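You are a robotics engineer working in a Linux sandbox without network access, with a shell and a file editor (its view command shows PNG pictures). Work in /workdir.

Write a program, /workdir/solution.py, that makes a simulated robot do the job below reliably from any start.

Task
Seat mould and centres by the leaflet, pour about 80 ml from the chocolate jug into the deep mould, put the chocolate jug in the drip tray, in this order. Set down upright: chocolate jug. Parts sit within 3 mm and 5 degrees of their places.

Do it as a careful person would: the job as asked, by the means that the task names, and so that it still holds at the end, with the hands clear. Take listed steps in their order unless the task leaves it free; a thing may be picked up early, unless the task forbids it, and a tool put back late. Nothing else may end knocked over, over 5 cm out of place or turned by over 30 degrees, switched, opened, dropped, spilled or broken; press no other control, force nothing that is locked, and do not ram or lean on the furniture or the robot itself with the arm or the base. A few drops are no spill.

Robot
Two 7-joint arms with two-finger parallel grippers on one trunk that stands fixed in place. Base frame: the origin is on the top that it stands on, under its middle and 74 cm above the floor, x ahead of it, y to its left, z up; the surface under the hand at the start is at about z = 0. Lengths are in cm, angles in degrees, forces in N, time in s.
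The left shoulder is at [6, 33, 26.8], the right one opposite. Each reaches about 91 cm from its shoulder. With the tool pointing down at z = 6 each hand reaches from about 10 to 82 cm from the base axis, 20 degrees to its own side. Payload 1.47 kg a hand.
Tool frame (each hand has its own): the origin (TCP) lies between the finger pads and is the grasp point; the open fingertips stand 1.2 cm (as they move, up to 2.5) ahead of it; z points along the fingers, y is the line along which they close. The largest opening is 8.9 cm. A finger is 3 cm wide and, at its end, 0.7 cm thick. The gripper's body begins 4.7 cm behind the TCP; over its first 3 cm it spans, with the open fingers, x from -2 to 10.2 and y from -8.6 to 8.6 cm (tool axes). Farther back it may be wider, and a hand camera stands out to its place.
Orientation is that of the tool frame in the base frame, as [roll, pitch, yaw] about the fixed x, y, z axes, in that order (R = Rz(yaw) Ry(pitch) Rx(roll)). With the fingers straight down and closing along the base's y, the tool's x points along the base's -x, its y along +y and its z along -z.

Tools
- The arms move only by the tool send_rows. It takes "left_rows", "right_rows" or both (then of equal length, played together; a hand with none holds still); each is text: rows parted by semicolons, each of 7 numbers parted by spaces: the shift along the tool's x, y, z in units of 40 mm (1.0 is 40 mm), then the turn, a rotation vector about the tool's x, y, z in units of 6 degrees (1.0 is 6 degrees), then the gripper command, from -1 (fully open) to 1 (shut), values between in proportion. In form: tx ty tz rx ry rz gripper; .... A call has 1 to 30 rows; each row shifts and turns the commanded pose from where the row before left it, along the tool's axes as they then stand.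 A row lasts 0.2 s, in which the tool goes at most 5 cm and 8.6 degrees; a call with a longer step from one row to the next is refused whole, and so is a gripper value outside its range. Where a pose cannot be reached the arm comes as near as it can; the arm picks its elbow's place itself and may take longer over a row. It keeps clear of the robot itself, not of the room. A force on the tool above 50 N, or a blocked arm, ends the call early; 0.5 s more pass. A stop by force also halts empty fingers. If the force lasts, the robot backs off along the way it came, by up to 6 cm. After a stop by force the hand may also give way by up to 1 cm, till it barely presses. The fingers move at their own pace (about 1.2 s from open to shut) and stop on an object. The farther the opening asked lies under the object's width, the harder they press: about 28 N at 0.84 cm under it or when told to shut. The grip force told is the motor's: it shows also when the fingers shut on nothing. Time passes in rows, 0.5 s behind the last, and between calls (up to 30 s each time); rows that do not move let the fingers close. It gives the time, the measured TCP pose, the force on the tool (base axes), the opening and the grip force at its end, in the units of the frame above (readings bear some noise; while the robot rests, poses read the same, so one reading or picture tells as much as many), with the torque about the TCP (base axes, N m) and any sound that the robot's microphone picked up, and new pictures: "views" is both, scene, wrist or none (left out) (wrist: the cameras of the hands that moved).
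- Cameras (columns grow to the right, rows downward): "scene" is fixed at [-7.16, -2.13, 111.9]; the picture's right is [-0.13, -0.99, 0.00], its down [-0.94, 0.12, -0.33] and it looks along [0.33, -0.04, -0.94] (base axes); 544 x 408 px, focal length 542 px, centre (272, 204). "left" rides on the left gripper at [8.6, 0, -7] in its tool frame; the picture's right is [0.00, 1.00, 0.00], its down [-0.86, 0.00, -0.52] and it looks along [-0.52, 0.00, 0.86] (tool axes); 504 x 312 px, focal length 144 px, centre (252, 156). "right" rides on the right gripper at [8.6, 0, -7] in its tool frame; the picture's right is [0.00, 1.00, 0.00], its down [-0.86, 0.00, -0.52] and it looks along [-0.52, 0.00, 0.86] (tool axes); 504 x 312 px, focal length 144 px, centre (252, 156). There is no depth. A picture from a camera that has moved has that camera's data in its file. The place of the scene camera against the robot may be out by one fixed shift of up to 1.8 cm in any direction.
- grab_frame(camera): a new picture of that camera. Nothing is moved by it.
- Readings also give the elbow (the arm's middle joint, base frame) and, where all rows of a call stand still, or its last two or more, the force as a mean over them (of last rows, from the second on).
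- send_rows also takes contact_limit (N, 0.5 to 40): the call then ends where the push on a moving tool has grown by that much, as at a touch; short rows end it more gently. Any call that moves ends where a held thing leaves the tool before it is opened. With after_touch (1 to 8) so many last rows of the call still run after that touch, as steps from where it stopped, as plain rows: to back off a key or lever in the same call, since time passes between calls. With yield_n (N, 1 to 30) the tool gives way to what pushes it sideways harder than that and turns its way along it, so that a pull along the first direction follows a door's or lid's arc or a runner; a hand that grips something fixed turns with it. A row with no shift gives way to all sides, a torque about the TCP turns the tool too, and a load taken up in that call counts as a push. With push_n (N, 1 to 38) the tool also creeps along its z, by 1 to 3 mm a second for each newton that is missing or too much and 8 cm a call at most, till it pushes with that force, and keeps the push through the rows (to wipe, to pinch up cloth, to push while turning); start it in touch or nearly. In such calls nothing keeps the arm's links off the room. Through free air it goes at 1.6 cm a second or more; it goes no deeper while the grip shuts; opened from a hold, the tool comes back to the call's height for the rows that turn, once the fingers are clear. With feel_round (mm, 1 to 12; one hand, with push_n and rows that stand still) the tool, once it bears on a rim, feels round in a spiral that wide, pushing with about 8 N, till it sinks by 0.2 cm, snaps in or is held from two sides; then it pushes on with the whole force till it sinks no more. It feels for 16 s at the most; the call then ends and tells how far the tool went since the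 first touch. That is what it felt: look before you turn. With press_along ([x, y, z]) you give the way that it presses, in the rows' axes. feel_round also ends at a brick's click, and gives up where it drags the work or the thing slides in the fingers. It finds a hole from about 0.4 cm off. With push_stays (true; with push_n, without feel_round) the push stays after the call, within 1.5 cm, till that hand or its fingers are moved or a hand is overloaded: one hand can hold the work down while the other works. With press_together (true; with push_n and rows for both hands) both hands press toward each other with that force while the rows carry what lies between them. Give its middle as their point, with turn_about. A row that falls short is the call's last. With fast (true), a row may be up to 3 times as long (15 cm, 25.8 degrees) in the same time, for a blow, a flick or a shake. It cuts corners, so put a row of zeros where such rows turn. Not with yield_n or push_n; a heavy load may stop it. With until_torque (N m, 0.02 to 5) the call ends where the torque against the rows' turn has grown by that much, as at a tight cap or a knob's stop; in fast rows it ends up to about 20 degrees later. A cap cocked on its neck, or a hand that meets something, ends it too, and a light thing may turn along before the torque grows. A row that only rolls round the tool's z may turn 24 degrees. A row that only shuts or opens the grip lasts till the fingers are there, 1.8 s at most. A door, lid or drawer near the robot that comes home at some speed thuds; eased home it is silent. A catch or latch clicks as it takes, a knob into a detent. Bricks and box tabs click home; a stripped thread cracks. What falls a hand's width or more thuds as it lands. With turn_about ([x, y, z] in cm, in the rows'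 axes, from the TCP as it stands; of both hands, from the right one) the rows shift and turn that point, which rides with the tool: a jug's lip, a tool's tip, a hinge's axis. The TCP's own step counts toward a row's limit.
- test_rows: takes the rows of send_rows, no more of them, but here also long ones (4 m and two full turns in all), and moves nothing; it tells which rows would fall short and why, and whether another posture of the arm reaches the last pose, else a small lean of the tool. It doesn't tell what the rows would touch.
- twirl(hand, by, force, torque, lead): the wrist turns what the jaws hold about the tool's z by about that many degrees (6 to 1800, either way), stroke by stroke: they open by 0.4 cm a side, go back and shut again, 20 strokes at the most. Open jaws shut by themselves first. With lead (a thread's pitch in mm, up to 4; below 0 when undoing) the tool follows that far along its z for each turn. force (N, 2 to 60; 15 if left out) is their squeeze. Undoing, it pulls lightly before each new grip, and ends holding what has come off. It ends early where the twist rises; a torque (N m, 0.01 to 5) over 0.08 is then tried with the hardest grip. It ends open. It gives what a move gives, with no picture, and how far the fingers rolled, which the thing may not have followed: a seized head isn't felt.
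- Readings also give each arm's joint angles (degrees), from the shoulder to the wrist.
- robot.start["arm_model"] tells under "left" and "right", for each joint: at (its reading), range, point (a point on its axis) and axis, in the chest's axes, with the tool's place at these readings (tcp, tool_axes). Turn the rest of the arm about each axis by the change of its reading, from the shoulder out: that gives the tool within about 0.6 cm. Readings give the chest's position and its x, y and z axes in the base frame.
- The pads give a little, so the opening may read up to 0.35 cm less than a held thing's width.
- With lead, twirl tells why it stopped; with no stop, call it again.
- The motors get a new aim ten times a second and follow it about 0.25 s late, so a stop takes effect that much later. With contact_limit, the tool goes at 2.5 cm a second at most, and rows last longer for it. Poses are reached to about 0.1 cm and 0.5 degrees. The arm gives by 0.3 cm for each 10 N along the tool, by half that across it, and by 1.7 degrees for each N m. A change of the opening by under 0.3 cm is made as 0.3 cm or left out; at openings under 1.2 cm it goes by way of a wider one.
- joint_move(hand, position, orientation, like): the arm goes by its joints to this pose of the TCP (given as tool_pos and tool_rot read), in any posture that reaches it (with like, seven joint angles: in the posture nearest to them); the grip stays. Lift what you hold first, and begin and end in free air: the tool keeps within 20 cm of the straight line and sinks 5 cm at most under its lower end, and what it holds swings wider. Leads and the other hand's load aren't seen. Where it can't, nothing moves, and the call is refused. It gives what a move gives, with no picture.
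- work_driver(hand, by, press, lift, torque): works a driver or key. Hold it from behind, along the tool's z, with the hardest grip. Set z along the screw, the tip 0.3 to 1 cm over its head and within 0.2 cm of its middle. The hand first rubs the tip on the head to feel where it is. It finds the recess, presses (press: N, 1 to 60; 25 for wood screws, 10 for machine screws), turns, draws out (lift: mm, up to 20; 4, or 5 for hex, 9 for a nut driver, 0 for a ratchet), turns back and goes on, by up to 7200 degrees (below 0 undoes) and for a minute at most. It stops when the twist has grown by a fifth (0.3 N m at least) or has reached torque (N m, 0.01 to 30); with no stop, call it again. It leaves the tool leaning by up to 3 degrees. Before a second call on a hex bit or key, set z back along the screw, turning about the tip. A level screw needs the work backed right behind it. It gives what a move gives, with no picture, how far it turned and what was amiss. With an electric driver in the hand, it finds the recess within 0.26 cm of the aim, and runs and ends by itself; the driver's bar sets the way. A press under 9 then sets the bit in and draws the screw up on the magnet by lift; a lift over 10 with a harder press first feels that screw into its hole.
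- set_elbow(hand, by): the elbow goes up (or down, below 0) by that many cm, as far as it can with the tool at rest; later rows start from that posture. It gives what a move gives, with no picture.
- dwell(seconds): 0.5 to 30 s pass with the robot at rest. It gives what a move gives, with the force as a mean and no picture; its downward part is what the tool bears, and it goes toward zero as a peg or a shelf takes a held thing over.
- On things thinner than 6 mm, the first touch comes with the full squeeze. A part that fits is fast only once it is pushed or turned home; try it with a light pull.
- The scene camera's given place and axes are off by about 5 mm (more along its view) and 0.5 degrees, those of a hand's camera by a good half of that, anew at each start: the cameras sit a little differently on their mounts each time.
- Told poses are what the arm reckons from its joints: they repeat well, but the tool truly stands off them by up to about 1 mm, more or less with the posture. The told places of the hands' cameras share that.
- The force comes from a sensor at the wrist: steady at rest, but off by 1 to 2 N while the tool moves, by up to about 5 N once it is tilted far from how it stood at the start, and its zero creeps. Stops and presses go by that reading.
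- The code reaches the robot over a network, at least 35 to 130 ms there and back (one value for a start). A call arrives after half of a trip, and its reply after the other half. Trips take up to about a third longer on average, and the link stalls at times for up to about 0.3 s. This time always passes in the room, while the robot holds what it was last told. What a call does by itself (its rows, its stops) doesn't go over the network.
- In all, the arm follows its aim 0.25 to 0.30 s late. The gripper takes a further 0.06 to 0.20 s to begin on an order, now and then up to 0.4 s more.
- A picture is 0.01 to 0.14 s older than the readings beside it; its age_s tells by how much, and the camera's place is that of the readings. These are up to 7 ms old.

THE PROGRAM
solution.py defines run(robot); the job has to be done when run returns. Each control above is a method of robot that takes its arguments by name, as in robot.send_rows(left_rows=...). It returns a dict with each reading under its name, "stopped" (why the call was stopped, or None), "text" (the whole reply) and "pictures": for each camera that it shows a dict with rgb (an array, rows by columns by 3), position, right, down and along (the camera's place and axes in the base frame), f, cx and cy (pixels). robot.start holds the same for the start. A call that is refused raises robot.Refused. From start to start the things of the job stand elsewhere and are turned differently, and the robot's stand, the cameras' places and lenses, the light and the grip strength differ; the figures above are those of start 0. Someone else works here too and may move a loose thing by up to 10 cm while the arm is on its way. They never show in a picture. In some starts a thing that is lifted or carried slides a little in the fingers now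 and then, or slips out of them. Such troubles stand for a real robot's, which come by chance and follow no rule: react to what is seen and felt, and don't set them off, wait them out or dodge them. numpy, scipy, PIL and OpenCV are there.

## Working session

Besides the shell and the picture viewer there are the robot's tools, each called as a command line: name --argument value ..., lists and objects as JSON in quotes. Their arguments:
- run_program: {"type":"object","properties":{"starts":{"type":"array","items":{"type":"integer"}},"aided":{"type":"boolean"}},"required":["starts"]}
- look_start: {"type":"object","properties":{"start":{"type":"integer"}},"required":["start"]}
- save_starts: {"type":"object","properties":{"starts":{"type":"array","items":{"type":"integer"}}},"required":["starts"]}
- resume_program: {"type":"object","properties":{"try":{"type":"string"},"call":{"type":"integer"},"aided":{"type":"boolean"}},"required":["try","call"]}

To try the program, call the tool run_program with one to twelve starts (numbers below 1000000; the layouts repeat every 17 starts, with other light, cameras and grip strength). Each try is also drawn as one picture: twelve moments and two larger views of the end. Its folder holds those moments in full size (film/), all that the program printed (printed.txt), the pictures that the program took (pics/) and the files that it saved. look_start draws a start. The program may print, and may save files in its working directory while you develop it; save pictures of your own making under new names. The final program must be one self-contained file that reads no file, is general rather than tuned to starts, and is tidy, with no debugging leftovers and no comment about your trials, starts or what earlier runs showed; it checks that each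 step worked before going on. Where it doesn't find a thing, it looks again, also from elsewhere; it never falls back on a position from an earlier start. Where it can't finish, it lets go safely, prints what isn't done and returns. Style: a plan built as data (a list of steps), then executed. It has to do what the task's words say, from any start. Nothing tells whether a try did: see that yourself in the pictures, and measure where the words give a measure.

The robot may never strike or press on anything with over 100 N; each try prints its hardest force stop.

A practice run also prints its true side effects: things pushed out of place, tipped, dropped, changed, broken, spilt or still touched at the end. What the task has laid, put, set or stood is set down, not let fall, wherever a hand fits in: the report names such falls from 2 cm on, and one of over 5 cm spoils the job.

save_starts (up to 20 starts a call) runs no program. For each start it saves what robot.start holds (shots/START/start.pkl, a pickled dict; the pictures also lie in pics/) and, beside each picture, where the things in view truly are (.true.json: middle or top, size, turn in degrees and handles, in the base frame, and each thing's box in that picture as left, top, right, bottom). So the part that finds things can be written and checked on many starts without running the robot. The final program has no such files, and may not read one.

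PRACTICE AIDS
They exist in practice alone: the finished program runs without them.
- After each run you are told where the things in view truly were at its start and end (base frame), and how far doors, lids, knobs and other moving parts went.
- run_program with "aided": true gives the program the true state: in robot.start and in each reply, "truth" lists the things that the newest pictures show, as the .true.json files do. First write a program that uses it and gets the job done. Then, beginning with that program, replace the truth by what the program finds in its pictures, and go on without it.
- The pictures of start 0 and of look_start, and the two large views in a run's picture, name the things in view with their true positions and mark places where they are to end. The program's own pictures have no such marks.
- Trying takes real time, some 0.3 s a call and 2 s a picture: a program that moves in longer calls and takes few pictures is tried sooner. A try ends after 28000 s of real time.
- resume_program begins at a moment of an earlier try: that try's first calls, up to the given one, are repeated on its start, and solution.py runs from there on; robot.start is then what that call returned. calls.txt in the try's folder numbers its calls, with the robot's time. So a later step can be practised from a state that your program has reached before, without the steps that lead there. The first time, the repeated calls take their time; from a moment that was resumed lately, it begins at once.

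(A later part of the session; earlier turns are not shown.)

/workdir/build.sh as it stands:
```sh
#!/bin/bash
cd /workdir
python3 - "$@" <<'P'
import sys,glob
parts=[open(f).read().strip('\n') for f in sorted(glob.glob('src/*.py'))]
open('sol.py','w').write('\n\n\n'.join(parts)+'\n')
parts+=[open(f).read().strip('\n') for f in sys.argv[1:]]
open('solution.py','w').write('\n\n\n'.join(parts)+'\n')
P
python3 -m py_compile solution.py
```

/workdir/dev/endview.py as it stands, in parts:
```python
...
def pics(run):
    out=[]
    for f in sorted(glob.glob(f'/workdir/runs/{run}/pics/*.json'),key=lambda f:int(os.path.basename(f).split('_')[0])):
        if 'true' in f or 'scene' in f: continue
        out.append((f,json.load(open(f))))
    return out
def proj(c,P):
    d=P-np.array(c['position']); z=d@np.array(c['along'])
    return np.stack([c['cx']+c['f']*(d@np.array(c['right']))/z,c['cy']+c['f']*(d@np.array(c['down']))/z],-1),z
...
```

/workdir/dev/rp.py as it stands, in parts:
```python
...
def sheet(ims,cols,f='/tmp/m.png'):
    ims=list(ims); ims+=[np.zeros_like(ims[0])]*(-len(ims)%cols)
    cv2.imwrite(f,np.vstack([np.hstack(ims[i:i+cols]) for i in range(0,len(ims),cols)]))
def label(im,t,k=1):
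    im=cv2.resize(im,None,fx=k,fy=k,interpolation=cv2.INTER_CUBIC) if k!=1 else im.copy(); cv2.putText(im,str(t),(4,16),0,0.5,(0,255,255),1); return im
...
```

run_program --starts '[5021,5022,5023,5024,5025,5026,5027,5028,5029,5030,5031,5032]'

```text
start 5021: the program ran to its end; ended at 1077 s after 670 calls; force stops 0; side effects: none; picture: runs/060_start5021/film.png
truly, at the start (base frame, cm): steel carrier middle [25.6, -9.4, 0.7], turned 163.0 degrees; deep mould middle [36.3, -44.3, 3.0], turned -88.0 degrees; marshmallow centre middle [26.8, 25.8, 1.8], turned -58.0 degrees; biscuit centre middle [32.1, 34.5, 1.0], turned 60.0 degrees; marzipan centre middle [25.7, 39.5, 1.0], turned 83.0 degrees; biscuit centre middle [28.6, 21.2, 1.8], turned -89.0 degrees; marzipan centre middle [47.8, 24.0, 1.0], turned 90.0 degrees; marshmallow centre middle [9.3, 10.9, 1.0], turned -101.0 degrees; marshmallow centre middle [23.5, 15.9, 1.8], turned -89.0 degrees; marzipan centre middle [49.1, 18.1, 1.0], turned 99.0 degrees; biscuit centre middle [31.7, 16.1, 1.8], turned 133.0 degrees; marzipan centre middle [37.1, 5.3, 1.0], turned 8.0 degrees; biscuit centre middle [31.6, 8.6, 1.8], turned 119.0 degrees; marshmallow centre middle [18.3, 8.7, 1.0], turned 94.0 degrees; chocolate jug middle [22.0, -28.6, 4.3], turned 154.0 degrees; drip tray top [15.8, -50.5, 0.4], turned -63.0 degrees
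truly, at the end (base frame, cm): steel carrier middle [25.6, -9.4, 0.7], turned 163.0 degrees; deep mould middle [25.7, -9.4, 1.5], turned -17.0 degrees; marshmallow centre middle [33.2, -8.0, 1.9], turned -87.0 degrees; biscuit centre middle [20.0, -4.2, 1.9], turned -14.0 degrees; marzipan centre middle [24.6, -5.2, 1.9], turned 64.0 degrees; biscuit centre middle [28.8, -6.6, 1.9], turned -105.0 degrees; marzipan centre middle [19.1, -7.6, 1.9], turned -75.0 degrees; marshmallow centre middle [23.5, -8.7, 1.9], turned -132.0 degrees; marshmallow centre middle [27.9, -10.1, 1.9], turned -119.0 degrees; marzipan centre middle [32.2, -11.4, 1.9], turned 99.0 degrees; biscuit centre middle [22.4, -12.2, 1.9], turned 78.0 degrees; marzipan centre middle [26.8, -13.4, 1.9], turned 1.0 degrees; biscuit centre middle [31.2, -14.8, 1.9], turned 103.0 degrees; marshmallow centre middle [18.1, -10.9, 1.9], turned 28.0 degrees; chocolate jug middle [15.8, -51.2, 4.7], turned -91.0 degrees; drip tray top [15.8, -50.5, 0.4], turned -63.0 degrees
seat a biscuit centre in row 1, place 3: the left arm was stopped: stopped in row 5 (left hand): the held thing left the tool; the commanded pose is now the measured one
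seat a marzipan centre in row 2, place 4: the marzipan centre is no longer where it was
seat a marzipan centre in row 2, place 4: the marzipan centre is not to be seen where it was
About 77 of 97 ml are poured.
All done.

start 5022: the program ran to its end; ended at 848 s after 535 calls; force stops 0; side effects: none; picture: runs/060_start5022/film.png
truly, at the start (base frame, cm): steel carrier middle [32.6, -0.6, 0.7], turned -75.0 degrees; deep mould middle [45.8, -30.9, 3.0], turned -86.0 degrees; marshmallow centre middle [25.6, 35.3, 1.8], turned 129.0 degrees; biscuit centre middle [33.7, 40.7, 1.8], turned -173.0 degrees; marzipan centre middle [55.1, 39.0, 1.0], turned 115.0 degrees; biscuit centre middle [36.6, 31.2, 1.8], turned 86.0 degrees; marzipan centre middle [40.9, 34.3, 1.8], turned 9.0 degrees; marshmallow centre middle [27.4, 29.5, 1.8], turned 47.0 degrees; marshmallow centre middle [30.3, 24.9, 1.8], turned -164.0 degrees; marzipan centre middle [53.8, 27.2, 1.0], turned -1.0 degrees; biscuit centre middle [42.5, 27.1, 1.8], turned 105.0 degrees; marzipan centre middle [51.8, 11.8, 1.0], turned -87.0 degrees; biscuit centre middle [38.9, 22.9, 1.8], turned -60.0 degrees; marshmallow centre middle [30.7, 15.8, 1.0], turned -55.0 degrees; chocolate jug middle [31.2, -23.3, 4.3], turned 82.0 degrees; drip tray top [22.4, -39.6, 0.4], turned -56.0 degrees
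truly, at the end (base frame, cm): steel carrier middle [32.6, -0.6, 0.7], turned -75.0 degrees; deep mould middle [32.6, -0.6, 1.5], turned -74.0 degrees; marshmallow centre middle [37.9, -6.3, 1.9], turned 100.0 degrees; biscuit centre middle [34.1, 7.0, 1.9], turned 128.0 degrees; marzipan centre middle [35.4, 2.6, 1.9], turned 70.0 degrees; biscuit centre middle [36.7, -1.7, 1.9], turned 41.0 degrees; marzipan centre middle [30.7, 6.1, 1.9], turned -37.0 degrees; marshmallow centre middle [32.0, 1.7, 1.9], turned 33.0 degrees; marshmallow centre middle [33.3, -2.7, 1.9], turned -179.0 degrees; marzipan centre middle [34.5, -7.1, 1.9], turned -46.0 degrees; biscuit centre middle [28.5, 0.7, 1.9], turned 66.0 degrees; marzipan centre middle [29.7, -3.7, 1.9], turned -117.0 degrees; biscuit centre middle [30.9, -8.2, 1.9], turned -75.0 degrees; marshmallow centre middle [27.2, 5.1, 1.9], turned 2.0 degrees; chocolate jug middle [23.0, -39.4, 4.7], turned 14.0 degrees; drip tray top [22.4, -39.6, 0.4], turned -56.0 degrees
pour 80 ml into the mould: the jug has slid in the hand
About 74 of 94 ml are poured.
About 75 of 94 ml are poured.
All done.

start 5023: the program ran to its end; ended at 1053 s after 660 calls; force stops 0; side effects: none; picture: runs/060_start5023/film.png
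truly, at the start (base frame, cm): steel carrier middle [50.8, -1.1, 0.7], turned -110.0 degrees; deep mould middle [79.9, 11.4, 3.0], turned -5.0 degrees; marshmallow centre middle [8.8, -3.0, 1.3], turned -146.0 degrees; biscuit centre middle [7.2, 13.6, 1.0], turned 143.0 degrees; marzipan centre middle [13.0, 17.8, 1.0], turned 89.0 degrees; biscuit centre middle [17.1, 4.4, 1.8], turned -28.0 degrees; marzipan centre middle [24.2, 25.0, 1.0], turned 109.0 degrees; marshmallow centre middle [17.5, -12.7, 1.0], turned 77.0 degrees; marshmallow centre middle [23.6, -0.2, 1.8], turned 0.0 degrees; marzipan centre middle [21.4, 17.2, 1.0], turned -101.0 degrees; biscuit centre middle [21.0, 4.7, 1.8], turned -86.0 degrees; marzipan centre middle [28.9, 7.8, 1.8], turned 46.0 degrees; biscuit centre middle [33.8, 9.9, 1.0], turned 33.0 degrees; marshmallow centre middle [29.1, -10.7, 1.0], turned 99.0 degrees; chocolate jug middle [70.6, -6.1, 4.3], turned 108.0 degrees; drip tray top [90.9, -11.1, 0.4], turned 29.0 degrees
truly, at the end (base frame, cm): steel carrier middle [50.8, -1.1, 0.7], turned -110.0 degrees; deep mould middle [50.8, -1.2, 1.5], turned -110.0 degrees; marshmallow centre middle [51.8, -9.0, 1.9], turned 166.0 degrees; biscuit centre middle [56.7, 3.8, 1.9], turned -168.0 degrees; marzipan centre middle [55.1, -0.4, 1.9], turned 51.0 degrees; biscuit centre middle [53.4, -4.6, 1.9], turned -72.0 degrees; marzipan centre middle [53.3, 5.2, 1.9], turned 79.0 degrees; marshmallow centre middle [51.7, 0.9, 1.9], turned 122.0 degrees; marshmallow centre middle [50.0, -3.4, 1.9], turned 31.0 degrees; marzipan centre middle [48.4, -7.8, 1.9], turned -148.0 degrees; biscuit centre middle [48.2, 2.2, 1.9], turned -117.0 degrees; marzipan centre middle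 [46.7, -2.1, 1.9], turned 16.0 degrees; biscuit centre middle [45.1, -6.5, 1.9], turned 4.0 degrees; marshmallow centre middle [49.8, 6.4, 1.9], turned 130.0 degrees; chocolate jug middle [87.9, -11.8, 4.7], turned -168.0 degrees; drip tray top [90.9, -11.1, 0.4], turned 29.0 degrees
stand the jug in the drip tray: the jug has slid in the hand
check the amount and top it up if need be: a finger met something by the jug
All done.

start 5024: the program ran to its end; ended at 710 s after 469 calls; force stops 0; side effects: none; picture: runs/060_start5024/film.png
truly, at the start (base frame, cm): steel carrier middle [28.2, 4.2, 0.7], turned 169.0 degrees; deep mould middle [50.2, -25.6, 3.0], turned -77.0 degrees; marshmallow centre middle [42.4, 49.3, 1.0], turned -44.0 degrees; biscuit centre middle [42.2, 44.5, 1.8], turned 74.0 degrees; marzipan centre middle [59.4, 40.0, 1.0], turned 2.0 degrees; biscuit centre middle [39.9, 38.6, 1.8], turned -3.0 degrees; marzipan centre middle [46.7, 37.6, 1.8], turned -66.0 degrees; marshmallow centre middle [34.8, 36.6, 1.8], turned -90.0 degrees; marshmallow centre middle [34.8, 31.4, 1.8], turned -90.0 degrees; marzipan centre middle [57.5, 28.7, 1.0], turned -130.0 degrees; biscuit centre middle [40.0, 31.4, 1.8], turned -90.0 degrees; marzipan centre middle [58.1, 10.9, 1.0], turned 155.0 degrees; biscuit centre middle [48.9, 11.5, 1.0], turned 135.0 degrees; marshmallow centre middle [34.2, 24.9, 1.8], turned -16.0 degrees; chocolate jug middle [27.6, -20.6, 4.3], turned -1.0 degrees; drip tray top [27.6, -37.3, 0.4], turned -56.0 degrees
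truly, at the end (base frame, cm): steel carrier middle [28.2, 4.2, 0.7], turned 169.0 degrees; deep mould middle [28.1, 4.2, 1.5], turned -11.0 degrees; marshmallow centre middle [35.5, 6.3, 1.9], turned -120.0 degrees; biscuit centre middle [22.1, 9.1, 1.9], turned -1.0 degrees; marzipan centre middle [26.5, 8.1, 1.9], turned -59.0 degrees; biscuit centre middle [31.0, 7.4, 1.9], turned -63.0 degrees; marzipan centre middle [21.3, 5.5, 1.9], turned -141.0 degrees; marshmallow centre middle [25.8, 4.7, 1.9], turned -151.0 degrees; marshmallow centre middle [30.3, 3.7, 1.9], turned -105.0 degrees; marzipan centre middle [34.8, 2.8, 1.9], turned -176.0 degrees; biscuit centre middle [25.1, 1.0, 1.9], turned -151.0 degrees; marzipan centre middle [29.6, 0.2, 1.9], turned 110.0 degrees; biscuit centre middle [34.1, -0.7, 1.9], turned 104.0 degrees; marshmallow centre middle [20.6, 2.1, 1.9], turned -17.0 degrees; chocolate jug middle [28.3, -36.7, 4.7], turned 47.0 degrees; drip tray top [27.6, -37.4, 0.4], turned -56.0 degrees
About 84 of 97 ml are poured.
All done.

start 5025: the program ran to its end; ended at 900 s after 548 calls; force stops 0; side effects: none; picture: runs/060_start5025/film.png
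truly, at the start (base frame, cm): steel carrier middle [30.2, 7.7, 0.7], turned -87.0 degrees; deep mould middle [41.5, -31.1, 3.0], turned -92.0 degrees; marshmallow centre middle [21.1, 48.7, 1.0], turned 27.0 degrees; biscuit centre middle [37.5, 52.9, 1.0], turned -112.0 degrees; marzipan centre middle [39.6, 47.3, 1.0], turned 0.0 degrees; biscuit centre middle [35.4, 36.7, 1.8], turned -92.0 degrees; marzipan centre middle [40.6, 36.5, 1.8], turned -92.0 degrees; marshmallow centre middle [16.2, 28.4, 1.0], turned 77.0 degrees; marshmallow centre middle [20.4, 34.6, 1.0], turned 39.0 degrees; marzipan centre middle [43.4, 32.1, 1.8], turned 24.0 degrees; biscuit centre middle [32.4, 31.1, 1.8], turned 38.0 degrees; marzipan centre middle [40.1, 27.6, 1.8], turned -162.0 degrees; biscuit centre middle [32.2, 25.0, 1.8], turned -159.0 degrees; marshmallow centre middle [16.8, 23.8, 1.0], turned 47.0 degrees; chocolate jug middle [23.0, -18.2, 4.3], turned -90.0 degrees; drip tray top [24.9, -35.6, 0.4], turned -87.0 degrees
truly, at the end (base frame, cm): steel carrier middle [30.2, 7.7, 0.7], turned -87.0 degrees; deep mould middle [30.3, 7.7, 1.5], turned -87.0 degrees; marshmallow centre middle [34.3, 1.1, 1.9], turned -69.0 degrees; biscuit centre middle [33.5, 14.8, 1.9], turned -173.0 degrees; marzipan centre middle [33.8, 10.3, 1.9], turned -151.0 degrees; biscuit centre middle [34.0, 5.6, 1.9], turned -137.0 degrees; marzipan centre middle [29.9, 14.7, 1.9], turned -124.0 degrees; marshmallow centre middle [30.5, 5.3, 1.9], turned 145.0 degrees; marshmallow centre middle [30.2, 10.0, 1.9], turned 7.0 degrees; marzipan centre middle [30.6, 0.9, 1.9], turned -21.0 degrees; biscuit centre middle [26.5, 9.8, 1.9], turned 34.0 degrees; marzipan centre middle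 [26.8, 5.2, 1.9], turned 154.0 degrees; biscuit centre middle [27.1, 0.5, 1.9], turned -175.0 degrees; marshmallow centre middle [26.3, 14.3, 1.9], turned 115.0 degrees; chocolate jug middle [24.2, -36.3, 4.7], turned -135.0 degrees; drip tray top [24.9, -35.6, 0.4], turned -87.0 degrees
seat a marzipan centre in row 2, place 4: the left arm was stopped: stopped in row 1 (left hand): the held thing left the tool; the commanded pose is now the measured one
stand the jug in the drip tray: the jug has slid in the hand
About 88 of 97 ml are poured.
All done.

start 5026: the program ran to its end; ended at 858 s after 567 calls; force stops 0; side effects: none; picture: runs/060_start5026/film.png
truly, at the start (base frame, cm): steel carrier middle [20.7, 3.4, 0.7], turned -5.0 degrees; deep mould middle [41.7, -27.4, 3.0], turned -89.0 degrees; marshmallow centre middle [22.6, 39.6, 1.8], turned -97.0 degrees; biscuit centre middle [29.1, 41.2, 1.8], turned -117.0 degrees; marzipan centre middle [48.7, 43.3, 1.0], turned 4.0 degrees; biscuit centre middle [25.5, 34.5, 1.8], turned -146.0 degrees; marzipan centre middle [33.3, 35.1, 1.8], turned -129.0 degrees; marshmallow centre middle [20.4, 35.1, 1.8], turned -17.0 degrees; marshmallow centre middle [21.3, 29.3, 1.8], turned -97.0 degrees; marzipan centre middle [52.3, 29.3, 1.0], turned 111.0 degrees; biscuit centre middle [26.4, 28.6, 1.8], turned -97.0 degrees; marzipan centre middle [43.1, 30.8, 1.0], turned 162.0 degrees; biscuit centre middle [25.8, 23.5, 1.8], turned -97.0 degrees; marshmallow centre middle [20.6, 24.1, 1.8], turned -97.0 degrees; chocolate jug middle [23.5, -16.6, 4.3], turned 111.0 degrees; drip tray top [20.1, -36.3, 0.4], turned -95.0 degrees
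truly, at the end (base frame, cm): steel carrier middle [20.7, 3.4, 0.7], turned -5.0 degrees; deep mould middle [20.6, 3.4, 1.5], turned -5.0 degrees; marshmallow centre middle [27.6, 6.3, 1.9], turned -160.0 degrees; biscuit centre middle [14.1, 7.5, 1.9], turned 154.0 degrees; marzipan centre middle [18.6, 7.2, 1.9], turned -69.0 degrees; biscuit centre middle [23.2, 6.8, 1.9], turned -146.0 degrees; marzipan centre middle [22.6, -0.5, 1.9], turned 156.0 degrees; marshmallow centre middle [18.3, 3.7, 1.9], turned 29.0 degrees; marshmallow centre middle [22.8, 3.1, 1.9], turned -39.0 degrees; marzipan centre middle [13.9, 4.0, 1.9], turned 49.0 degrees; biscuit centre middle [17.9, -0.1, 1.9], turned -96.0 degrees; marzipan centre middle [27.4, 2.7, 1.9], turned 116.0 degrees; biscuit centre middle [27.1, -0.8, 1.9], turned -113.0 degrees; marshmallow centre middle [13.5, 0.5, 1.9], turned -97.0 degrees; chocolate jug middle [20.6, -35.9, 4.7], turned 42.0 degrees; drip tray top [20.1, -36.3, 0.4], turned -95.0 degrees
stand the jug in the drip tray: the jug has slid in the hand
About 83 of 96 ml are poured.
All done.

start 5027: the program ran to its end; ended at 850 s after 515 calls; force stops 0; side effects: none; picture: runs/060_start5027/film.png
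truly, at the start (base frame, cm): steel carrier middle [35.7, 7.8, 0.7], turned 2.0 degrees; deep mould middle [48.8, -29.3, 3.0], turned -84.0 degrees; marshmallow centre middle [14.3, 39.8, 1.0], turned 143.0 degrees; biscuit centre middle [39.0, 52.8, 1.0], turned -67.0 degrees; marzipan centre middle [53.4, 40.6, 1.8], turned -99.0 degrees; biscuit centre middle [43.0, 35.2, 1.8], turned -86.0 degrees; marzipan centre middle [47.8, 35.6, 1.8], turned 119.0 degrees; marshmallow centre middle [21.5, 29.1, 1.0], turned -31.0 degrees; marshmallow centre middle [26.8, 35.9, 1.0], turned -156.0 degrees; marzipan centre middle [48.1, 29.5, 1.8], turned -109.0 degrees; biscuit centre middle [43.1, 31.1, 1.8], turned -109.0 degrees; marzipan centre middle [45.9, 22.6, 1.8], turned 34.0 degrees; biscuit centre middle [41.5, 26.2, 1.8], turned -109.0 degrees; marshmallow centre middle [34.9, 26.8, 1.8], turned 36.0 degrees; chocolate jug middle [23.3, -16.2, 4.3], turned -139.0 degrees; drip tray top [26.3, -34.4, 0.4], turned -129.0 degrees
truly, at the end (base frame, cm): steel carrier middle [35.7, 7.8, 0.7], turned 2.0 degrees; deep mould middle [35.6, 7.9, 1.5], turned 2.0 degrees; marshmallow centre middle [42.4, 11.8, 1.9], turned -68.0 degrees; biscuit centre middle [28.7, 11.2, 1.9], turned -142.0 degrees; marzipan centre middle [33.3, 11.4, 1.9], turned -143.0 degrees; biscuit centre middle [37.8, 11.6, 1.9], turned -132.0 degrees; marzipan centre middle [28.8, 7.7, 1.9], turned 73.0 degrees; marshmallow centre middle [38.0, 8.0, 1.9], turned -62.0 degrees; marshmallow centre middle [33.3, 7.8, 1.9], turned -170.0 degrees; marzipan centre middle [42.5, 8.1, 1.9], turned -139.0 degrees; biscuit centre middle [33.5, 4.3, 1.9], turned -139.0 degrees; marzipan centre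 middle [38.1, 4.4, 1.9], turned 4.0 degrees; biscuit centre middle [42.6, 4.6, 1.9], turned -139.0 degrees; marshmallow centre middle [28.8, 4.2, 1.9], turned 37.0 degrees; chocolate jug middle [26.0, -33.8, 4.7], turned 107.0 degrees; drip tray top [26.3, -34.4, 0.4], turned -129.0 degrees
About 84 of 96 ml are poured.
All done.

start 5028: the program ran to its end; ended at 820 s after 532 calls; force stops 0; side effects: none; picture: runs/060_start5028/film.png
truly, at the start (base frame, cm): steel carrier middle [41.1, 8.5, 0.7], turned -88.0 degrees; deep mould middle [49.2, -21.6, 3.0], turned -68.0 degrees; marshmallow centre middle [28.8, 45.9, 1.8], turned -111.0 degrees; biscuit centre middle [33.7, 44.0, 1.8], turned -111.0 degrees; marzipan centre middle [54.0, 43.9, 1.0], turned -159.0 degrees; biscuit centre middle [31.7, 39.2, 1.8], turned -111.0 degrees; marzipan centre middle [39.8, 37.0, 1.8], turned 86.0 degrees; marshmallow centre middle [26.9, 41.1, 1.8], turned -111.0 degrees; marshmallow centre middle [23.4, 35.4, 1.8], turned 117.0 degrees; marzipan centre middle [46.7, 32.5, 1.0], turned 76.0 degrees; biscuit centre middle [34.6, 35.9, 1.8], turned -74.0 degrees; marzipan centre middle [53.6, 13.4, 1.0], turned 24.0 degrees; biscuit centre middle [27.5, 30.4, 1.8], turned 109.0 degrees; marshmallow centre middle [23.1, 31.4, 1.8], turned -111.0 degrees; chocolate jug middle [17.3, -15.8, 4.3], turned -144.0 degrees; drip tray top [30.1, -36.5, 0.4], turned -79.0 degrees
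truly, at the end (base frame, cm): steel carrier middle [41.1, 8.5, 0.7], turned -88.0 degrees; deep mould middle [41.2, 8.5, 1.5], turned -88.0 degrees; marshmallow centre middle [44.9, 1.9, 1.9], turned -172.0 degrees; biscuit centre middle [44.5, 15.4, 1.9], turned -156.0 degrees; marzipan centre middle [44.7, 10.9, 1.9], turned 156.0 degrees; biscuit centre middle [44.9, 6.4, 1.9], turned -155.0 degrees; marzipan centre middle [40.9, 15.3, 1.9], turned 55.0 degrees; marshmallow centre middle [41.0, 10.9, 1.9], turned -143.0 degrees; marshmallow centre middle [41.3, 6.2, 1.9], turned 71.0 degrees; marzipan centre middle [41.4, 1.7, 1.9], turned 30.0 degrees; biscuit centre middle [37.5, 10.7, 1.9], turned -119.0 degrees; marzipan centre middle [37.8, 6.2, 1.9], turned 9.0 degrees; biscuit centre middle [37.7, 1.5, 1.9], turned 79.0 degrees; marshmallow centre middle [37.3, 15.4, 1.9], turned -111.0 degrees; chocolate jug middle [29.6, -36.0, 4.7], turned 139.0 degrees; drip tray top [30.1, -36.5, 0.4], turned -79.0 degrees
seat a biscuit centre in row 1, place 1: the biscuit centre is not to be seen where it was
About 77 of 97 ml are poured.
All done.

start 5029: the program ran to its end; ended at 974 s after 610 calls; force stops 0; side effects: none; picture: runs/060_start5029/film.png
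truly, at the start (base frame, cm): steel carrier middle [26.2, -2.4, 0.7], turned 7.0 degrees; deep mould middle [46.1, -28.0, 3.0], turned -99.0 degrees; marshmallow centre middle [38.5, 44.1, 1.0], turned 86.0 degrees; biscuit centre middle [32.2, 36.5, 1.8], turned 81.0 degrees; marzipan centre middle [52.0, 34.0, 1.0], turned 97.0 degrees; biscuit centre middle [34.0, 31.5, 1.8], turned -22.0 degrees; marzipan centre middle [37.2, 29.3, 1.8], turned -89.0 degrees; marshmallow centre middle [23.4, 37.5, 1.0], turned -116.0 degrees; marshmallow centre middle [22.5, 29.2, 1.8], turned 38.0 degrees; marzipan centre middle [47.8, 29.4, 1.0], turned -137.0 degrees; biscuit centre middle [30.7, 23.6, 1.8], turned 42.0 degrees; marzipan centre middle [30.1, 14.8, 1.8], turned 80.0 degrees; biscuit centre middle [23.6, 20.3, 1.8], turned -95.0 degrees; marshmallow centre middle [15.5, 22.9, 1.0], turned 59.0 degrees; chocolate jug middle [24.9, -23.4, 4.3], turned 47.0 degrees; drip tray top [21.5, -42.2, 0.4], turned -62.0 degrees
truly, at the end (base frame, cm): steel carrier middle [26.2, -2.4, 0.7], turned 7.0 degrees; deep mould middle [26.2, -2.3, 1.5], turned 7.0 degrees; marshmallow centre middle [32.5, 2.1, 1.9], turned 11.0 degrees; biscuit centre middle [18.8, 0.5, 1.9], turned 6.0 degrees; biscuit centre middle [27.9, 1.5, 1.9], turned -37.0 degrees; marzipan centre middle [33.0, -1.6, 1.9], turned -134.0 degrees; marzipan centre middle [19.2, -3.2, 1.9], turned 149.0 degrees; biscuit centre middle [33.4, -5.0, 1.9], turned -125.0 degrees; marshmallow centre middle [19.7, -6.7, 1.9], turned -168.0 degrees; chocolate jug middle [22.1, -41.6, 4.7], turned 42.0 degrees; drip tray top [21.5, -42.2, 0.4], turned -62.0 degrees; mould rest middle [46.1, -28.0, 1.0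], turned -99.0 degrees; white board middle [29.6, 27.2, 0.4], turned -119.0 degrees; leaflet middle [65.3, -5.5, 13.3], turned -89.0 degrees
seat a marzipan centre in row 2, place 4: the left arm was stopped: stopped in row 1 (left hand): the held thing left the tool; the commanded pose is now the measured one
About 83 of 99 ml are poured.
All done.

start 5030: the program ran to its end; ended at 867 s after 574 calls; force stops 0; side effects: none; picture: runs/060_start5030/film.png
truly, at the start (base frame, cm): steel carrier middle [21.8, -6.8, 0.7], turned -161.0 degrees; deep mould middle [45.1, -33.0, 3.0], turned -90.0 degrees; marshmallow centre middle [45.2, 36.2, 1.0], turned -173.0 degrees; biscuit centre middle [34.8, 43.1, 1.0], turned -174.0 degrees; marzipan centre middle [54.2, 30.4, 1.8], turned 8.0 degrees; biscuit centre middle [48.2, 24.3, 1.8], turned 103.0 degrees; marzipan centre middle [55.3, 22.5, 1.8], turned 150.0 degrees; marshmallow centre middle [16.5, 30.2, 1.0], turned 26.0 degrees; marshmallow centre middle [25.3, 12.3, 1.0], turned -15.0 degrees; marzipan centre middle [54.5, 18.4, 1.8], turned 108.0 degrees; biscuit centre middle [49.6, 20.2, 1.8], turned -147.0 degrees; marzipan centre middle [53.6, 11.1, 1.8], turned 57.0 degrees; biscuit centre middle [33.7, 11.2, 1.0], turned -146.0 degrees; marshmallow centre middle [23.7, 19.1, 1.0], turned -70.0 degrees; chocolate jug middle [31.3, -25.5, 4.3], turned 106.0 degrees; drip tray top [23.2, -42.2, 0.4], turned -103.0 degrees
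truly, at the end (base frame, cm): steel carrier middle [21.8, -6.8, 0.7], turned -161.0 degrees; deep mould middle [21.8, -6.8, 1.5], turned 19.0 degrees; marshmallow centre middle [27.2, -1.2, 1.9], turned 129.0 degrees; biscuit centre middle [14.1, -5.7, 1.9], turned 82.0 degrees; marzipan centre middle [18.4, -4.2, 1.9], turned -67.0 degrees; biscuit centre middle [22.7, -2.7, 1.9], turned 43.0 degrees; marzipan centre middle [15.2, -9.1, 1.9], turned 90.0 degrees; marshmallow centre middle [19.5, -7.6, 1.9], turned 77.0 degrees; marshmallow centre middle [16.4, -12.6, 1.9], turned -45.0 degrees; marzipan centre middle [28.3, -4.6, 1.9], turned 63.0 degrees; biscuit centre middle [20.7, -11.0, 1.9], turned 154.0 degrees; marzipan centre middle [25.1, -9.5, 1.9], turned 42.0 degrees; biscuit centre middle [29.4, -8.0, 1.9], turned -174.0 degrees; marshmallow centre middle [23.8, -6.0, 1.9], turned -86.0 degrees; chocolate jug middle [31.3, -25.5, 4.3], turned 106.0 degrees; mould rest middle [45.1, -33.1, 1.0], turned -90.0 degrees
seat a biscuit centre in row 1, place 1: the biscuit centre is no longer where it was
check that all centres are seated: some centres had to be seated again
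check that all centres are seated: the biscuit is not in the left hand
check that all centres are seated: the biscuit is not in the left hand
check that all centres are seated: some centres had to be seated again
Not done: check that all centres are seated; pour 80 ml into the mould; stand the jug in the drip tray; check the amount and top it up if need be; check that the jug is in the drip tray

start 5031: the program ran to its end; ended at 823 s after 487 calls; force stops 0; side effects: none; picture: runs/060_start5031/film.png
truly, at the start (base frame, cm): steel carrier middle [28.1, -4.0, 0.7], turned 4.0 degrees; deep mould middle [41.5, -31.9, 3.0], turned -86.0 degrees; marshmallow centre middle [26.2, 43.5, 1.0], turned -171.0 degrees; biscuit centre middle [30.5, 38.3, 1.8], turned -83.0 degrees; marzipan centre middle [36.8, 44.7, 1.0], turned -168.0 degrees; biscuit centre middle [31.1, 33.1, 1.8], turned -83.0 degrees; marzipan centre middle [44.7, 25.9, 1.0], turned 6.0 degrees; marshmallow centre middle [23.1, 29.4, 1.8], turned -100.0 degrees; marshmallow centre middle [28.5, 24.8, 1.8], turned 109.0 degrees; marzipan centre middle [49.5, 24.9, 1.0], turned -153.0 degrees; biscuit centre middle [31.7, 28.0, 1.8], turned -83.0 degrees; marzipan centre middle [40.5, 8.9, 1.0], turned 99.0 degrees; biscuit centre middle [44.4, 3.1, 1.0], turned -147.0 degrees; marshmallow centre middle [33.4, 10.0, 1.0], turned -96.0 degrees; chocolate jug middle [21.5, -23.4, 4.3], turned 59.0 degrees; drip tray top [23.5, -38.7, 0.4], turned -61.0 degrees
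truly, at the end (base frame, cm): steel carrier middle [28.1, -4.0, 0.7], turned 4.0 degrees; deep mould middle [28.0, -4.0, 1.5], turned 5.0 degrees; marshmallow centre middle [34.5, 0.1, 1.9], turned 14.0 degrees; biscuit centre middle [20.9, -1.0, 1.9], turned -159.0 degrees; marzipan centre middle [25.5, -0.6, 1.9], turned 1.0 degrees; biscuit centre middle [30.0, -0.2, 1.9], turned -98.0 degrees; marzipan centre middle [34.8, -3.5, 1.9], turned -38.0 degrees; marshmallow centre middle [25.7, -4.2, 1.9], turned -113.0 degrees; marshmallow centre middle [30.3, -3.9, 1.9], turned 94.0 degrees; marzipan centre middle [21.2, -4.7, 1.9], turned 146.0 degrees; biscuit centre middle [26.0, -7.8, 1.9], turned -99.0 degrees; marzipan centre middle [30.6, -7.4, 1.9], turned 68.0 degrees; biscuit centre middle [35.2, -7.1, 1.9], turned -163.0 degrees; marshmallow centre middle [21.4, -8.1, 1.9], turned -126.0 degrees; chocolate jug middle [23.7, -37.9, 4.7], turned 75.0 degrees; drip tray top [23.5, -38.7, 0.4], turned -61.0 degrees
About 79 of 97 ml are poured.
All done.

start 5032: the program ran to its end; ended at 837 s after 533 calls; force stops 0; side effects: none; picture: runs/060_start5032/film.png
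truly, at the start (base frame, cm): steel carrier middle [20.7, -8.2, 0.7], turned 9.0 degrees; deep mould middle [46.6, -37.2, 3.0], turned -82.0 degrees; marshmallow centre middle [24.6, 34.8, 1.0], turned -32.0 degrees; biscuit centre middle [42.3, 38.3, 1.3], turned -122.0 degrees; marzipan centre middle [49.6, 38.6, 1.0], turned 179.0 degrees; biscuit centre middle [43.8, 28.7, 1.8], turned 21.0 degrees; marzipan centre middle [52.6, 26.8, 1.8], turned 75.0 degrees; marshmallow centre middle [35.1, 28.6, 1.0], turned -89.0 degrees; marshmallow centre middle [23.2, 10.4, 1.0], turned -125.0 degrees; marzipan centre middle [49.8, 22.5, 1.8], turned 76.0 degrees; biscuit centre middle [42.9, 23.7, 1.8], turned 46.0 degrees; marzipan centre middle [40.9, 2.8, 1.0], turned 42.0 degrees; biscuit centre middle [50.2, 9.4, 1.0], turned 78.0 degrees; marshmallow centre middle [18.5, 11.3, 1.0], turned -159.0 degrees; chocolate jug middle [26.2, -27.4, 4.3], turned -128.0 degrees; drip tray top [26.7, -43.1, 0.4], turned -73.0 degrees
truly, at the end (base frame, cm): steel carrier middle [20.7, -8.2, 0.7], turned 9.0 degrees; deep mould middle [20.7, -8.1, 1.5], turned 10.0 degrees; marshmallow centre middle [26.8, -3.4, 1.9], turned -47.0 degrees; biscuit centre middle [28.0, -10.6, 1.9], turned 48.0 degrees; chocolate jug middle [26.6, -42.3, 4.7], turned 106.0 degrees; drip tray top [26.7, -43.1, 0.4], turned -73.0 degrees; mould rest middle [46.6, -37.2, 1.0], turned -83.0 degrees; white board middle [45.4, 26.0, 0.4], turned -91.0 degrees; drip tray middle [26.7, -43.1, 0.6], turned -73.0 degrees; leaflet middle [66.3, -4.8, 13.3], turned -90.0 degrees
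About 79 of 97 ml are poured.
All done.
```

```bash
cd /workdir; ./build.sh dev/log.py; cat dev/endview.py; ls runs/060_start5030/pics | tail -3; ls runs/060_start5023/pics | tail -3
```

```text
"""rectified top views of the mould and of the jug at the end of unaided runs: endview.py RUN start:x,y,yaw,jx,jy ..."""
import json,glob,sys
from rp import *
def pics(run):
    out=[]
    for f in sorted(glob.glob(f'/workdir/runs/{run}/pics/*.json'),key=lambda f:int(os.path.basename(f).split('_')[0])):
        if 'true' in f or 'scene' in f: continue
        out.append((f,json.load(open(f))))
    return out
def proj(c,P):
    d=P-np.array(c['position']); z=d@np.array(c['along'])
    return np.stack([c['cx']+c['f']*(d@np.array(c['right']))/z,c['cy']+c['f']*(d@np.array(c['down']))/z],-1),z
def ortho(f,c,F,z,w=13,h=9,k=16):
    x,y=np.meshgrid(np.arange(-w,w,1/k),np.arange(h,-h,-1/k)); uv,_=proj(c,F.out(np.stack([x,y,0*x+z],-1)))
    return cv2.remap(cv2.imread(f[:-4]+'png'),uv[...,0].astype('f4'),uv[...,1].astype('f4'),cv2.INTER_CUBIC)
if __name__=='__main__':
    ims=[]
    for a in sys.argv[2:]:
        s,v=a.split(':'); x,y,yaw=map(float,v.split(',')[:3]); F=Frame.level([x,y,0],yaw); best=None
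        P=pics(f'{sys.argv[1]}_start{s}')
        for i,(f,c) in enumerate(P[-28:]):
            uv,z=proj(c,F.out([[-10,-6,2],[10,-6,2],[10,6,2],[-10,6,2]]))
            if (z>3).all() and (uv[:,0]>0).all() and (uv[:,0]<504).all() and (uv[:,1]>0).all() and (uv[:,1]<235).all():
                area=cv2.contourArea(uv.astype('f4'))
                if best is None or area>best[0]: best=(area,f,c)
        ims.append(label(cv2.convertScaleAbs(ortho(best[1],best[2],F,2.5),alpha=1.6),f'{s} {os.path.basename(best[1])} of {os.path.basename(P[-1][0])}') if best else np.zeros((288,416,3),'u1'))
    sheet(ims,3)
617_left.png
624_left.json
624_left.png
713_right.png
717_right.json
717_right.png
```

run_program --starts '[5030,5023]' --aided true

```text
start 5030: the program ran to its end; ended at 967 s after 629 calls; force stops 0; side effects: none; picture: runs/061_start5030/film.png
truly, at the start (base frame, cm): steel carrier middle [21.8, -6.8, 0.7], turned -161.0 degrees; deep mould middle [45.1, -33.0, 3.0], turned -90.0 degrees; marshmallow centre middle [45.2, 36.2, 1.0], turned -173.0 degrees; biscuit centre middle [34.8, 43.1, 1.0], turned -174.0 degrees; marzipan centre middle [54.2, 30.4, 1.8], turned 8.0 degrees; biscuit centre middle [48.2, 24.3, 1.8], turned 103.0 degrees; marzipan centre middle [55.3, 22.5, 1.8], turned 150.0 degrees; marshmallow centre middle [16.5, 30.2, 1.0], turned 26.0 degrees; marshmallow centre middle [25.3, 12.3, 1.0], turned -15.0 degrees; marzipan centre middle [54.5, 18.4, 1.8], turned 108.0 degrees; biscuit centre middle [49.6, 20.2, 1.8], turned -147.0 degrees; marzipan centre middle [53.6, 11.1, 1.8], turned 57.0 degrees; biscuit centre middle [33.7, 11.2, 1.0], turned -146.0 degrees; marshmallow centre middle [23.7,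 19.1, 1.0], turned -70.0 degrees; chocolate jug middle [31.3, -25.5, 4.3], turned 106.0 degrees; drip tray top [23.2, -42.2, 0.4], turned -103.0 degrees
truly, at the end (base frame, cm): steel carrier middle [21.8, -6.8, 0.7], turned -161.0 degrees; deep mould middle [21.9, -6.7, 1.5], turned 19.0 degrees; marshmallow centre middle [27.2, -1.1, 1.9], turned 129.0 degrees; biscuit centre middle [14.1, -5.6, 1.9], turned 96.0 degrees; biscuit centre middle [22.9, -2.5, 1.9], turned 43.0 degrees; marzipan centre middle [15.3, -9.0, 1.9], turned 90.0 degrees; marshmallow centre middle [16.3, -12.3, 1.9], turned -31.0 degrees; marzipan centre middle [28.4, -4.5, 1.9], turned 61.0 degrees; biscuit centre middle [20.8, -10.9, 1.9], turned 154.0 degrees; marzipan centre middle [25.2, -9.4, 1.9], turned 42.0 degrees; biscuit centre middle [29.5, -7.9, 1.9], turned -130.0 degrees; chocolate jug middle [22.9, -41.4, 4.7], turned 103.0 degrees; drip tray top [23.2, -42.2, 0.4], turned -103.0 degrees; mould rest middle [45.2, -33.1, 1.0], turned -90.0 degrees; white board middle [46.9, 21.1, 0.4], turned -93.0 degrees; leaflet middle [66.3, -13.4, 13.3], turned -89.0 degrees
seat a marshmallow centre in row 2, place 2: the marshmallow centre is not where it should be between the fingers
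seat a marshmallow centre in row 2, place 2: the marshmallow centre is not to be seen where it was
seat a biscuit centre in row 1, place 1: the biscuit centre is no longer where it was
seat a biscuit centre in row 1, place 1: the biscuit centre is no longer where it was
seat a biscuit centre in row 1, place 1: the biscuit centre is no longer where it was
About 78 of 96 ml are poured.
All done.
real 1397 cpu 84 pics 173

start 5023: the program ran to its end; ended at 999 s after 631 calls; force stops 0; side effects: none; picture: runs/061_start5023/film.png
truly, at the start (base frame, cm): steel carrier middle [50.8, -1.1, 0.7], turned -110.0 degrees; deep mould middle [79.9, 11.4, 3.0], turned -5.0 degrees; marshmallow centre middle [8.8, -3.0, 1.3], turned -146.0 degrees; biscuit centre middle [7.2, 13.6, 1.0], turned 143.0 degrees; marzipan centre middle [13.0, 17.8, 1.0], turned 89.0 degrees; biscuit centre middle [17.1, 4.4, 1.8], turned -28.0 degrees; marzipan centre middle [24.2, 25.0, 1.0], turned 109.0 degrees; marshmallow centre middle [17.5, -12.7, 1.0], turned 77.0 degrees; marshmallow centre middle [23.6, -0.2, 1.8], turned 0.0 degrees; marzipan centre middle [21.4, 17.2, 1.0], turned -101.0 degrees; biscuit centre middle [21.0, 4.7, 1.8], turned -86.0 degrees; marzipan centre middle [28.9, 7.8, 1.8], turned 46.0 degrees; biscuit centre middle [33.8, 9.9, 1.0], turned 33.0 degrees; marshmallow centre middle [29.1, -10.7, 1.0], turned 99.0 degrees; chocolate jug middle [70.6, -6.1, 4.3], turned 108.0 degrees; drip tray top [90.9, -11.1, 0.4], turned 29.0 degrees
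truly, at the end (base frame, cm): steel carrier middle [50.8, -1.1, 0.7], turned -110.0 degrees; deep mould middle [50.9, -1.2, 1.5], turned -111.0 degrees; marshmallow centre middle [51.8, -9.0, 1.9], turned -148.0 degrees; biscuit centre middle [56.7, 3.9, 1.9], turned -169.0 degrees; marzipan centre middle [55.0, -0.3, 1.9], turned 46.0 degrees; biscuit centre middle [53.4, -4.6, 1.9], turned -73.0 degrees; marzipan centre middle [53.4, 5.1, 1.9], turned 80.0 degrees; marshmallow centre middle [51.7, 1.0, 1.9], turned 122.0 degrees; marshmallow centre middle [50.0, -3.4, 1.9], turned 31.0 degrees; marzipan centre middle [48.5, -7.6, 1.9], turned -147.0 degrees; biscuit centre middle [48.2, 2.2, 1.9], turned -117.0 degrees; marzipan centre middle [46.8, -2.1, 1.9], turned 16.0 degrees; biscuit centre middle [45.1, -6.4, 1.9], turned 18.0 degrees; marshmallow centre middle [50.0, 6.5, 1.9], turned 130.0 degrees; chocolate jug middle [87.7, -12.0, 4.7], turned -166.0 degrees; drip tray top [90.9, -11.1, 0.4], turned 29.0 degrees
seat a marshmallow centre in row 3, place 1: the marshmallow centre cannot be gripped where it is
seat a marshmallow centre in row 3, place 1: the marshmallow is not in the left hand
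stand the jug in the drip tray: there is no way on for the jug
stand the jug in the drip tray: the jug has slid in the hand
About 83 of 96 ml are poured.
All done.
real 1508 cpu 114 pics 189
```

```bash
cd /workdir && cat runs/060_start5030/printed.txt; cat runs/060_start5030/pics/624_left.json; echo; ./py - <<'E'
from endview import *
P=pics('060_start5030')
calls=[l.split() for l in open('/workdir/runs/060_start5030/calls.txt')]
print(len(P),len(calls))
for f,c in P[-52:]:
    print(os.path.basename(f),np.round(c['position'],1),np.round(c['along'],2))
E
```

```text
seat a biscuit centre in row 1, place 1: the biscuit centre is no longer where it was
check that all centres are seated: some centres had to be seated again
check that all centres are seated: the biscuit is not in the left hand
check that all centres are seated: the biscuit is not in the left hand
check that all centres are seated: some centres had to be seated again
Not done: check that all centres are seated; pour 80 ml into the mould; stand the jug in the drip tray; check the amount and top it up if need be; check that the jug is in the drip tray
{"position": [32.29, -16.19, 15.83], "right": [-0.9458, -0.3246, -0.0006], "down": [-0.2778, 0.8087, 0.5185], "along": [-0.1679, 0.4907, -0.8551], "f": 143.5, "cx": 252.0, "cy": 156.0, "age_s": 0.047}
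134 574
366_left.json [ 31.2 -12.9  15.1] [-0.17  0.49 -0.85]
371_left.json [ 31.1 -12.7  15.8] [-0.17  0.49 -0.85]
376_left.json [55.6 22.5 18. ] [-0.36  0.07 -0.93]
380_left.json [50.9 19.2 16.8] [-0.02 -0.02 -1.  ]
384_left.json [52.1 26.9 16.9] [-0.01  0.01 -1.  ]
389_left.json [63.9 20.7 15.8] [-0.5   0.1  -0.86]
392_left.json [63.6 20.8 11.6] [-0.51  0.1  -0.85]
397_left.json [ 18.  -17.2  14.9] [-0.17  0.49 -0.86]
402_left.json [ 18.  -17.2  15.7] [-0.17  0.5  -0.85]
406_left.json [54.4 30.9 18.9] [-0.36  0.01 -0.93]
410_left.json [53.9 24.9 16.9] [-0.   -0.02 -1.  ]
415_left.json [48.7 30.7 16.7] [-0.02  0.   -1.  ]
420_left.json [62.7 31.1 15.6] [-0.52 -0.04 -0.85]
422_left.json [62.7 31.1 11.8] [-0.52 -0.04 -0.86]
429_left.json [ 21.1 -12.4  15.1] [-0.17  0.49 -0.85]
435_left.json [ 21.2 -12.4  16. ] [-0.17  0.49 -0.86]
437_left.json [21.7 -6.8 25. ] [-0.13  0.34 -0.93]
439_left.json [21.8 -2.1 20. ] [-0.    0.11 -0.99]
441_left.json [25.7 -9.2 20. ] [ 0.09 -0.05 -0.99]
445_left.json [29.2 -8.1 19. ] [-0.18  0.31 -0.93]
449_left.json [32.2 -3.3 16.9] [ 0.01  0.01 -1.  ]
452_left.json [21.9 -9.2 22.7] [-0.02 -0.   -1.  ]
456_left.json [ 32.3 -16.2  15.8] [-0.17  0.49 -0.86]
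458_left.json [ 32.1 -16.4  11.9] [-0.17  0.49 -0.86]
463_left.json [ 32.2 -16.2  15.2] [-0.17  0.49 -0.86]
471_left.json [ 32.2 -16.2  15.9] [-0.17  0.49 -0.86]
474_left.json [21.7 -6.8 25. ] [-0.13  0.34 -0.93]
476_left.json [21.8 -2.1 20. ] [-0.    0.11 -0.99]
478_left.json [25.7 -9.2 20. ] [ 0.09 -0.06 -0.99]
483_left.json [29.2 -8.  18.9] [-0.18  0.32 -0.93]
487_left.json [27.9  4.6 20. ] [ 0.03 -0.24 -0.97]
491_left.json [31.6 -2.9 17. ] [ 0.    0.02 -1.  ]
495_left.json [ 27.  -16.4  16. ] [ 0.13  0.5  -0.86]
497_left.json [ 26.9 -16.8  12.1] [ 0.13  0.5  -0.86]
522_left.json [21.7 -6.8 25.1] [-0.13  0.34 -0.93]
524_left.json [21.8 -2.1 20. ] [-0.    0.11 -0.99]
526_left.json [25.7 -9.2 20. ] [ 0.09 -0.05 -0.99]
530_left.json [29.2 -8.3 18.9] [-0.18  0.31 -0.93]
532_left.json [21.8 -7.6 22.6] [-0.02  0.   -1.  ]
535_left.json [31.3 -2.9 17. ] [ 0.01  0.02 -1.  ]
540_left.json [ 32.1 -16.3  16.1] [-0.16  0.49 -0.86]
542_left.json [ 32.1 -16.8  12.2] [-0.16  0.49 -0.86]
589_left.json [21.7 -6.8 25. ] [-0.13  0.34 -0.93]
591_left.json [21.8 -2.1 20. ] [-0.01  0.11 -0.99]
593_left.json [25.7 -9.1 20. ] [ 0.09 -0.06 -0.99]
597_left.json [29.4 -8.6 19. ] [-0.18  0.31 -0.93]
601_left.json [31.9 -3.2 17. ] [ 0.01  0.02 -1.  ]
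605_left.json [ 29.  -13.4  17. ] [-0.   -0.02 -1.  ]
610_left.json [ 31.9 -16.2  15.8] [-0.17  0.49 -0.85]
612_left.json [ 32.1 -16.1  11.9] [-0.17  0.49 -0.86]
617_left.json [ 32.3 -16.2  15.2] [-0.17  0.49 -0.86]
624_left.json [ 32.3 -16.2  15.8] [-0.17  0.49 -0.86]
```

```bash
cd /workdir && ./py - <<'E'
from endview import *
P={int(os.path.basename(f).split('_')[0]):(f,c) for f,c in pics('060_start5030')}
ims=[]
for n in (439,441,445,449,456,458,463,471,476,478,483,491,495,497,524,526,530,535,540,542,591,593,612,624):
    f,c=P[n]; im=cv2.copyMakeBorder(cv2.imread(f[:-4]+'png'),100,100,100,100,0); uv,_=proj(c,np.array([29.4,-8.0,2.0])); u,v=uv.round().astype(int)+100
    ims.append(label(im[v-32:v+32,u-32:u+32],n,3))
sheet(ims,8)
E
```

```text
(no output)
```

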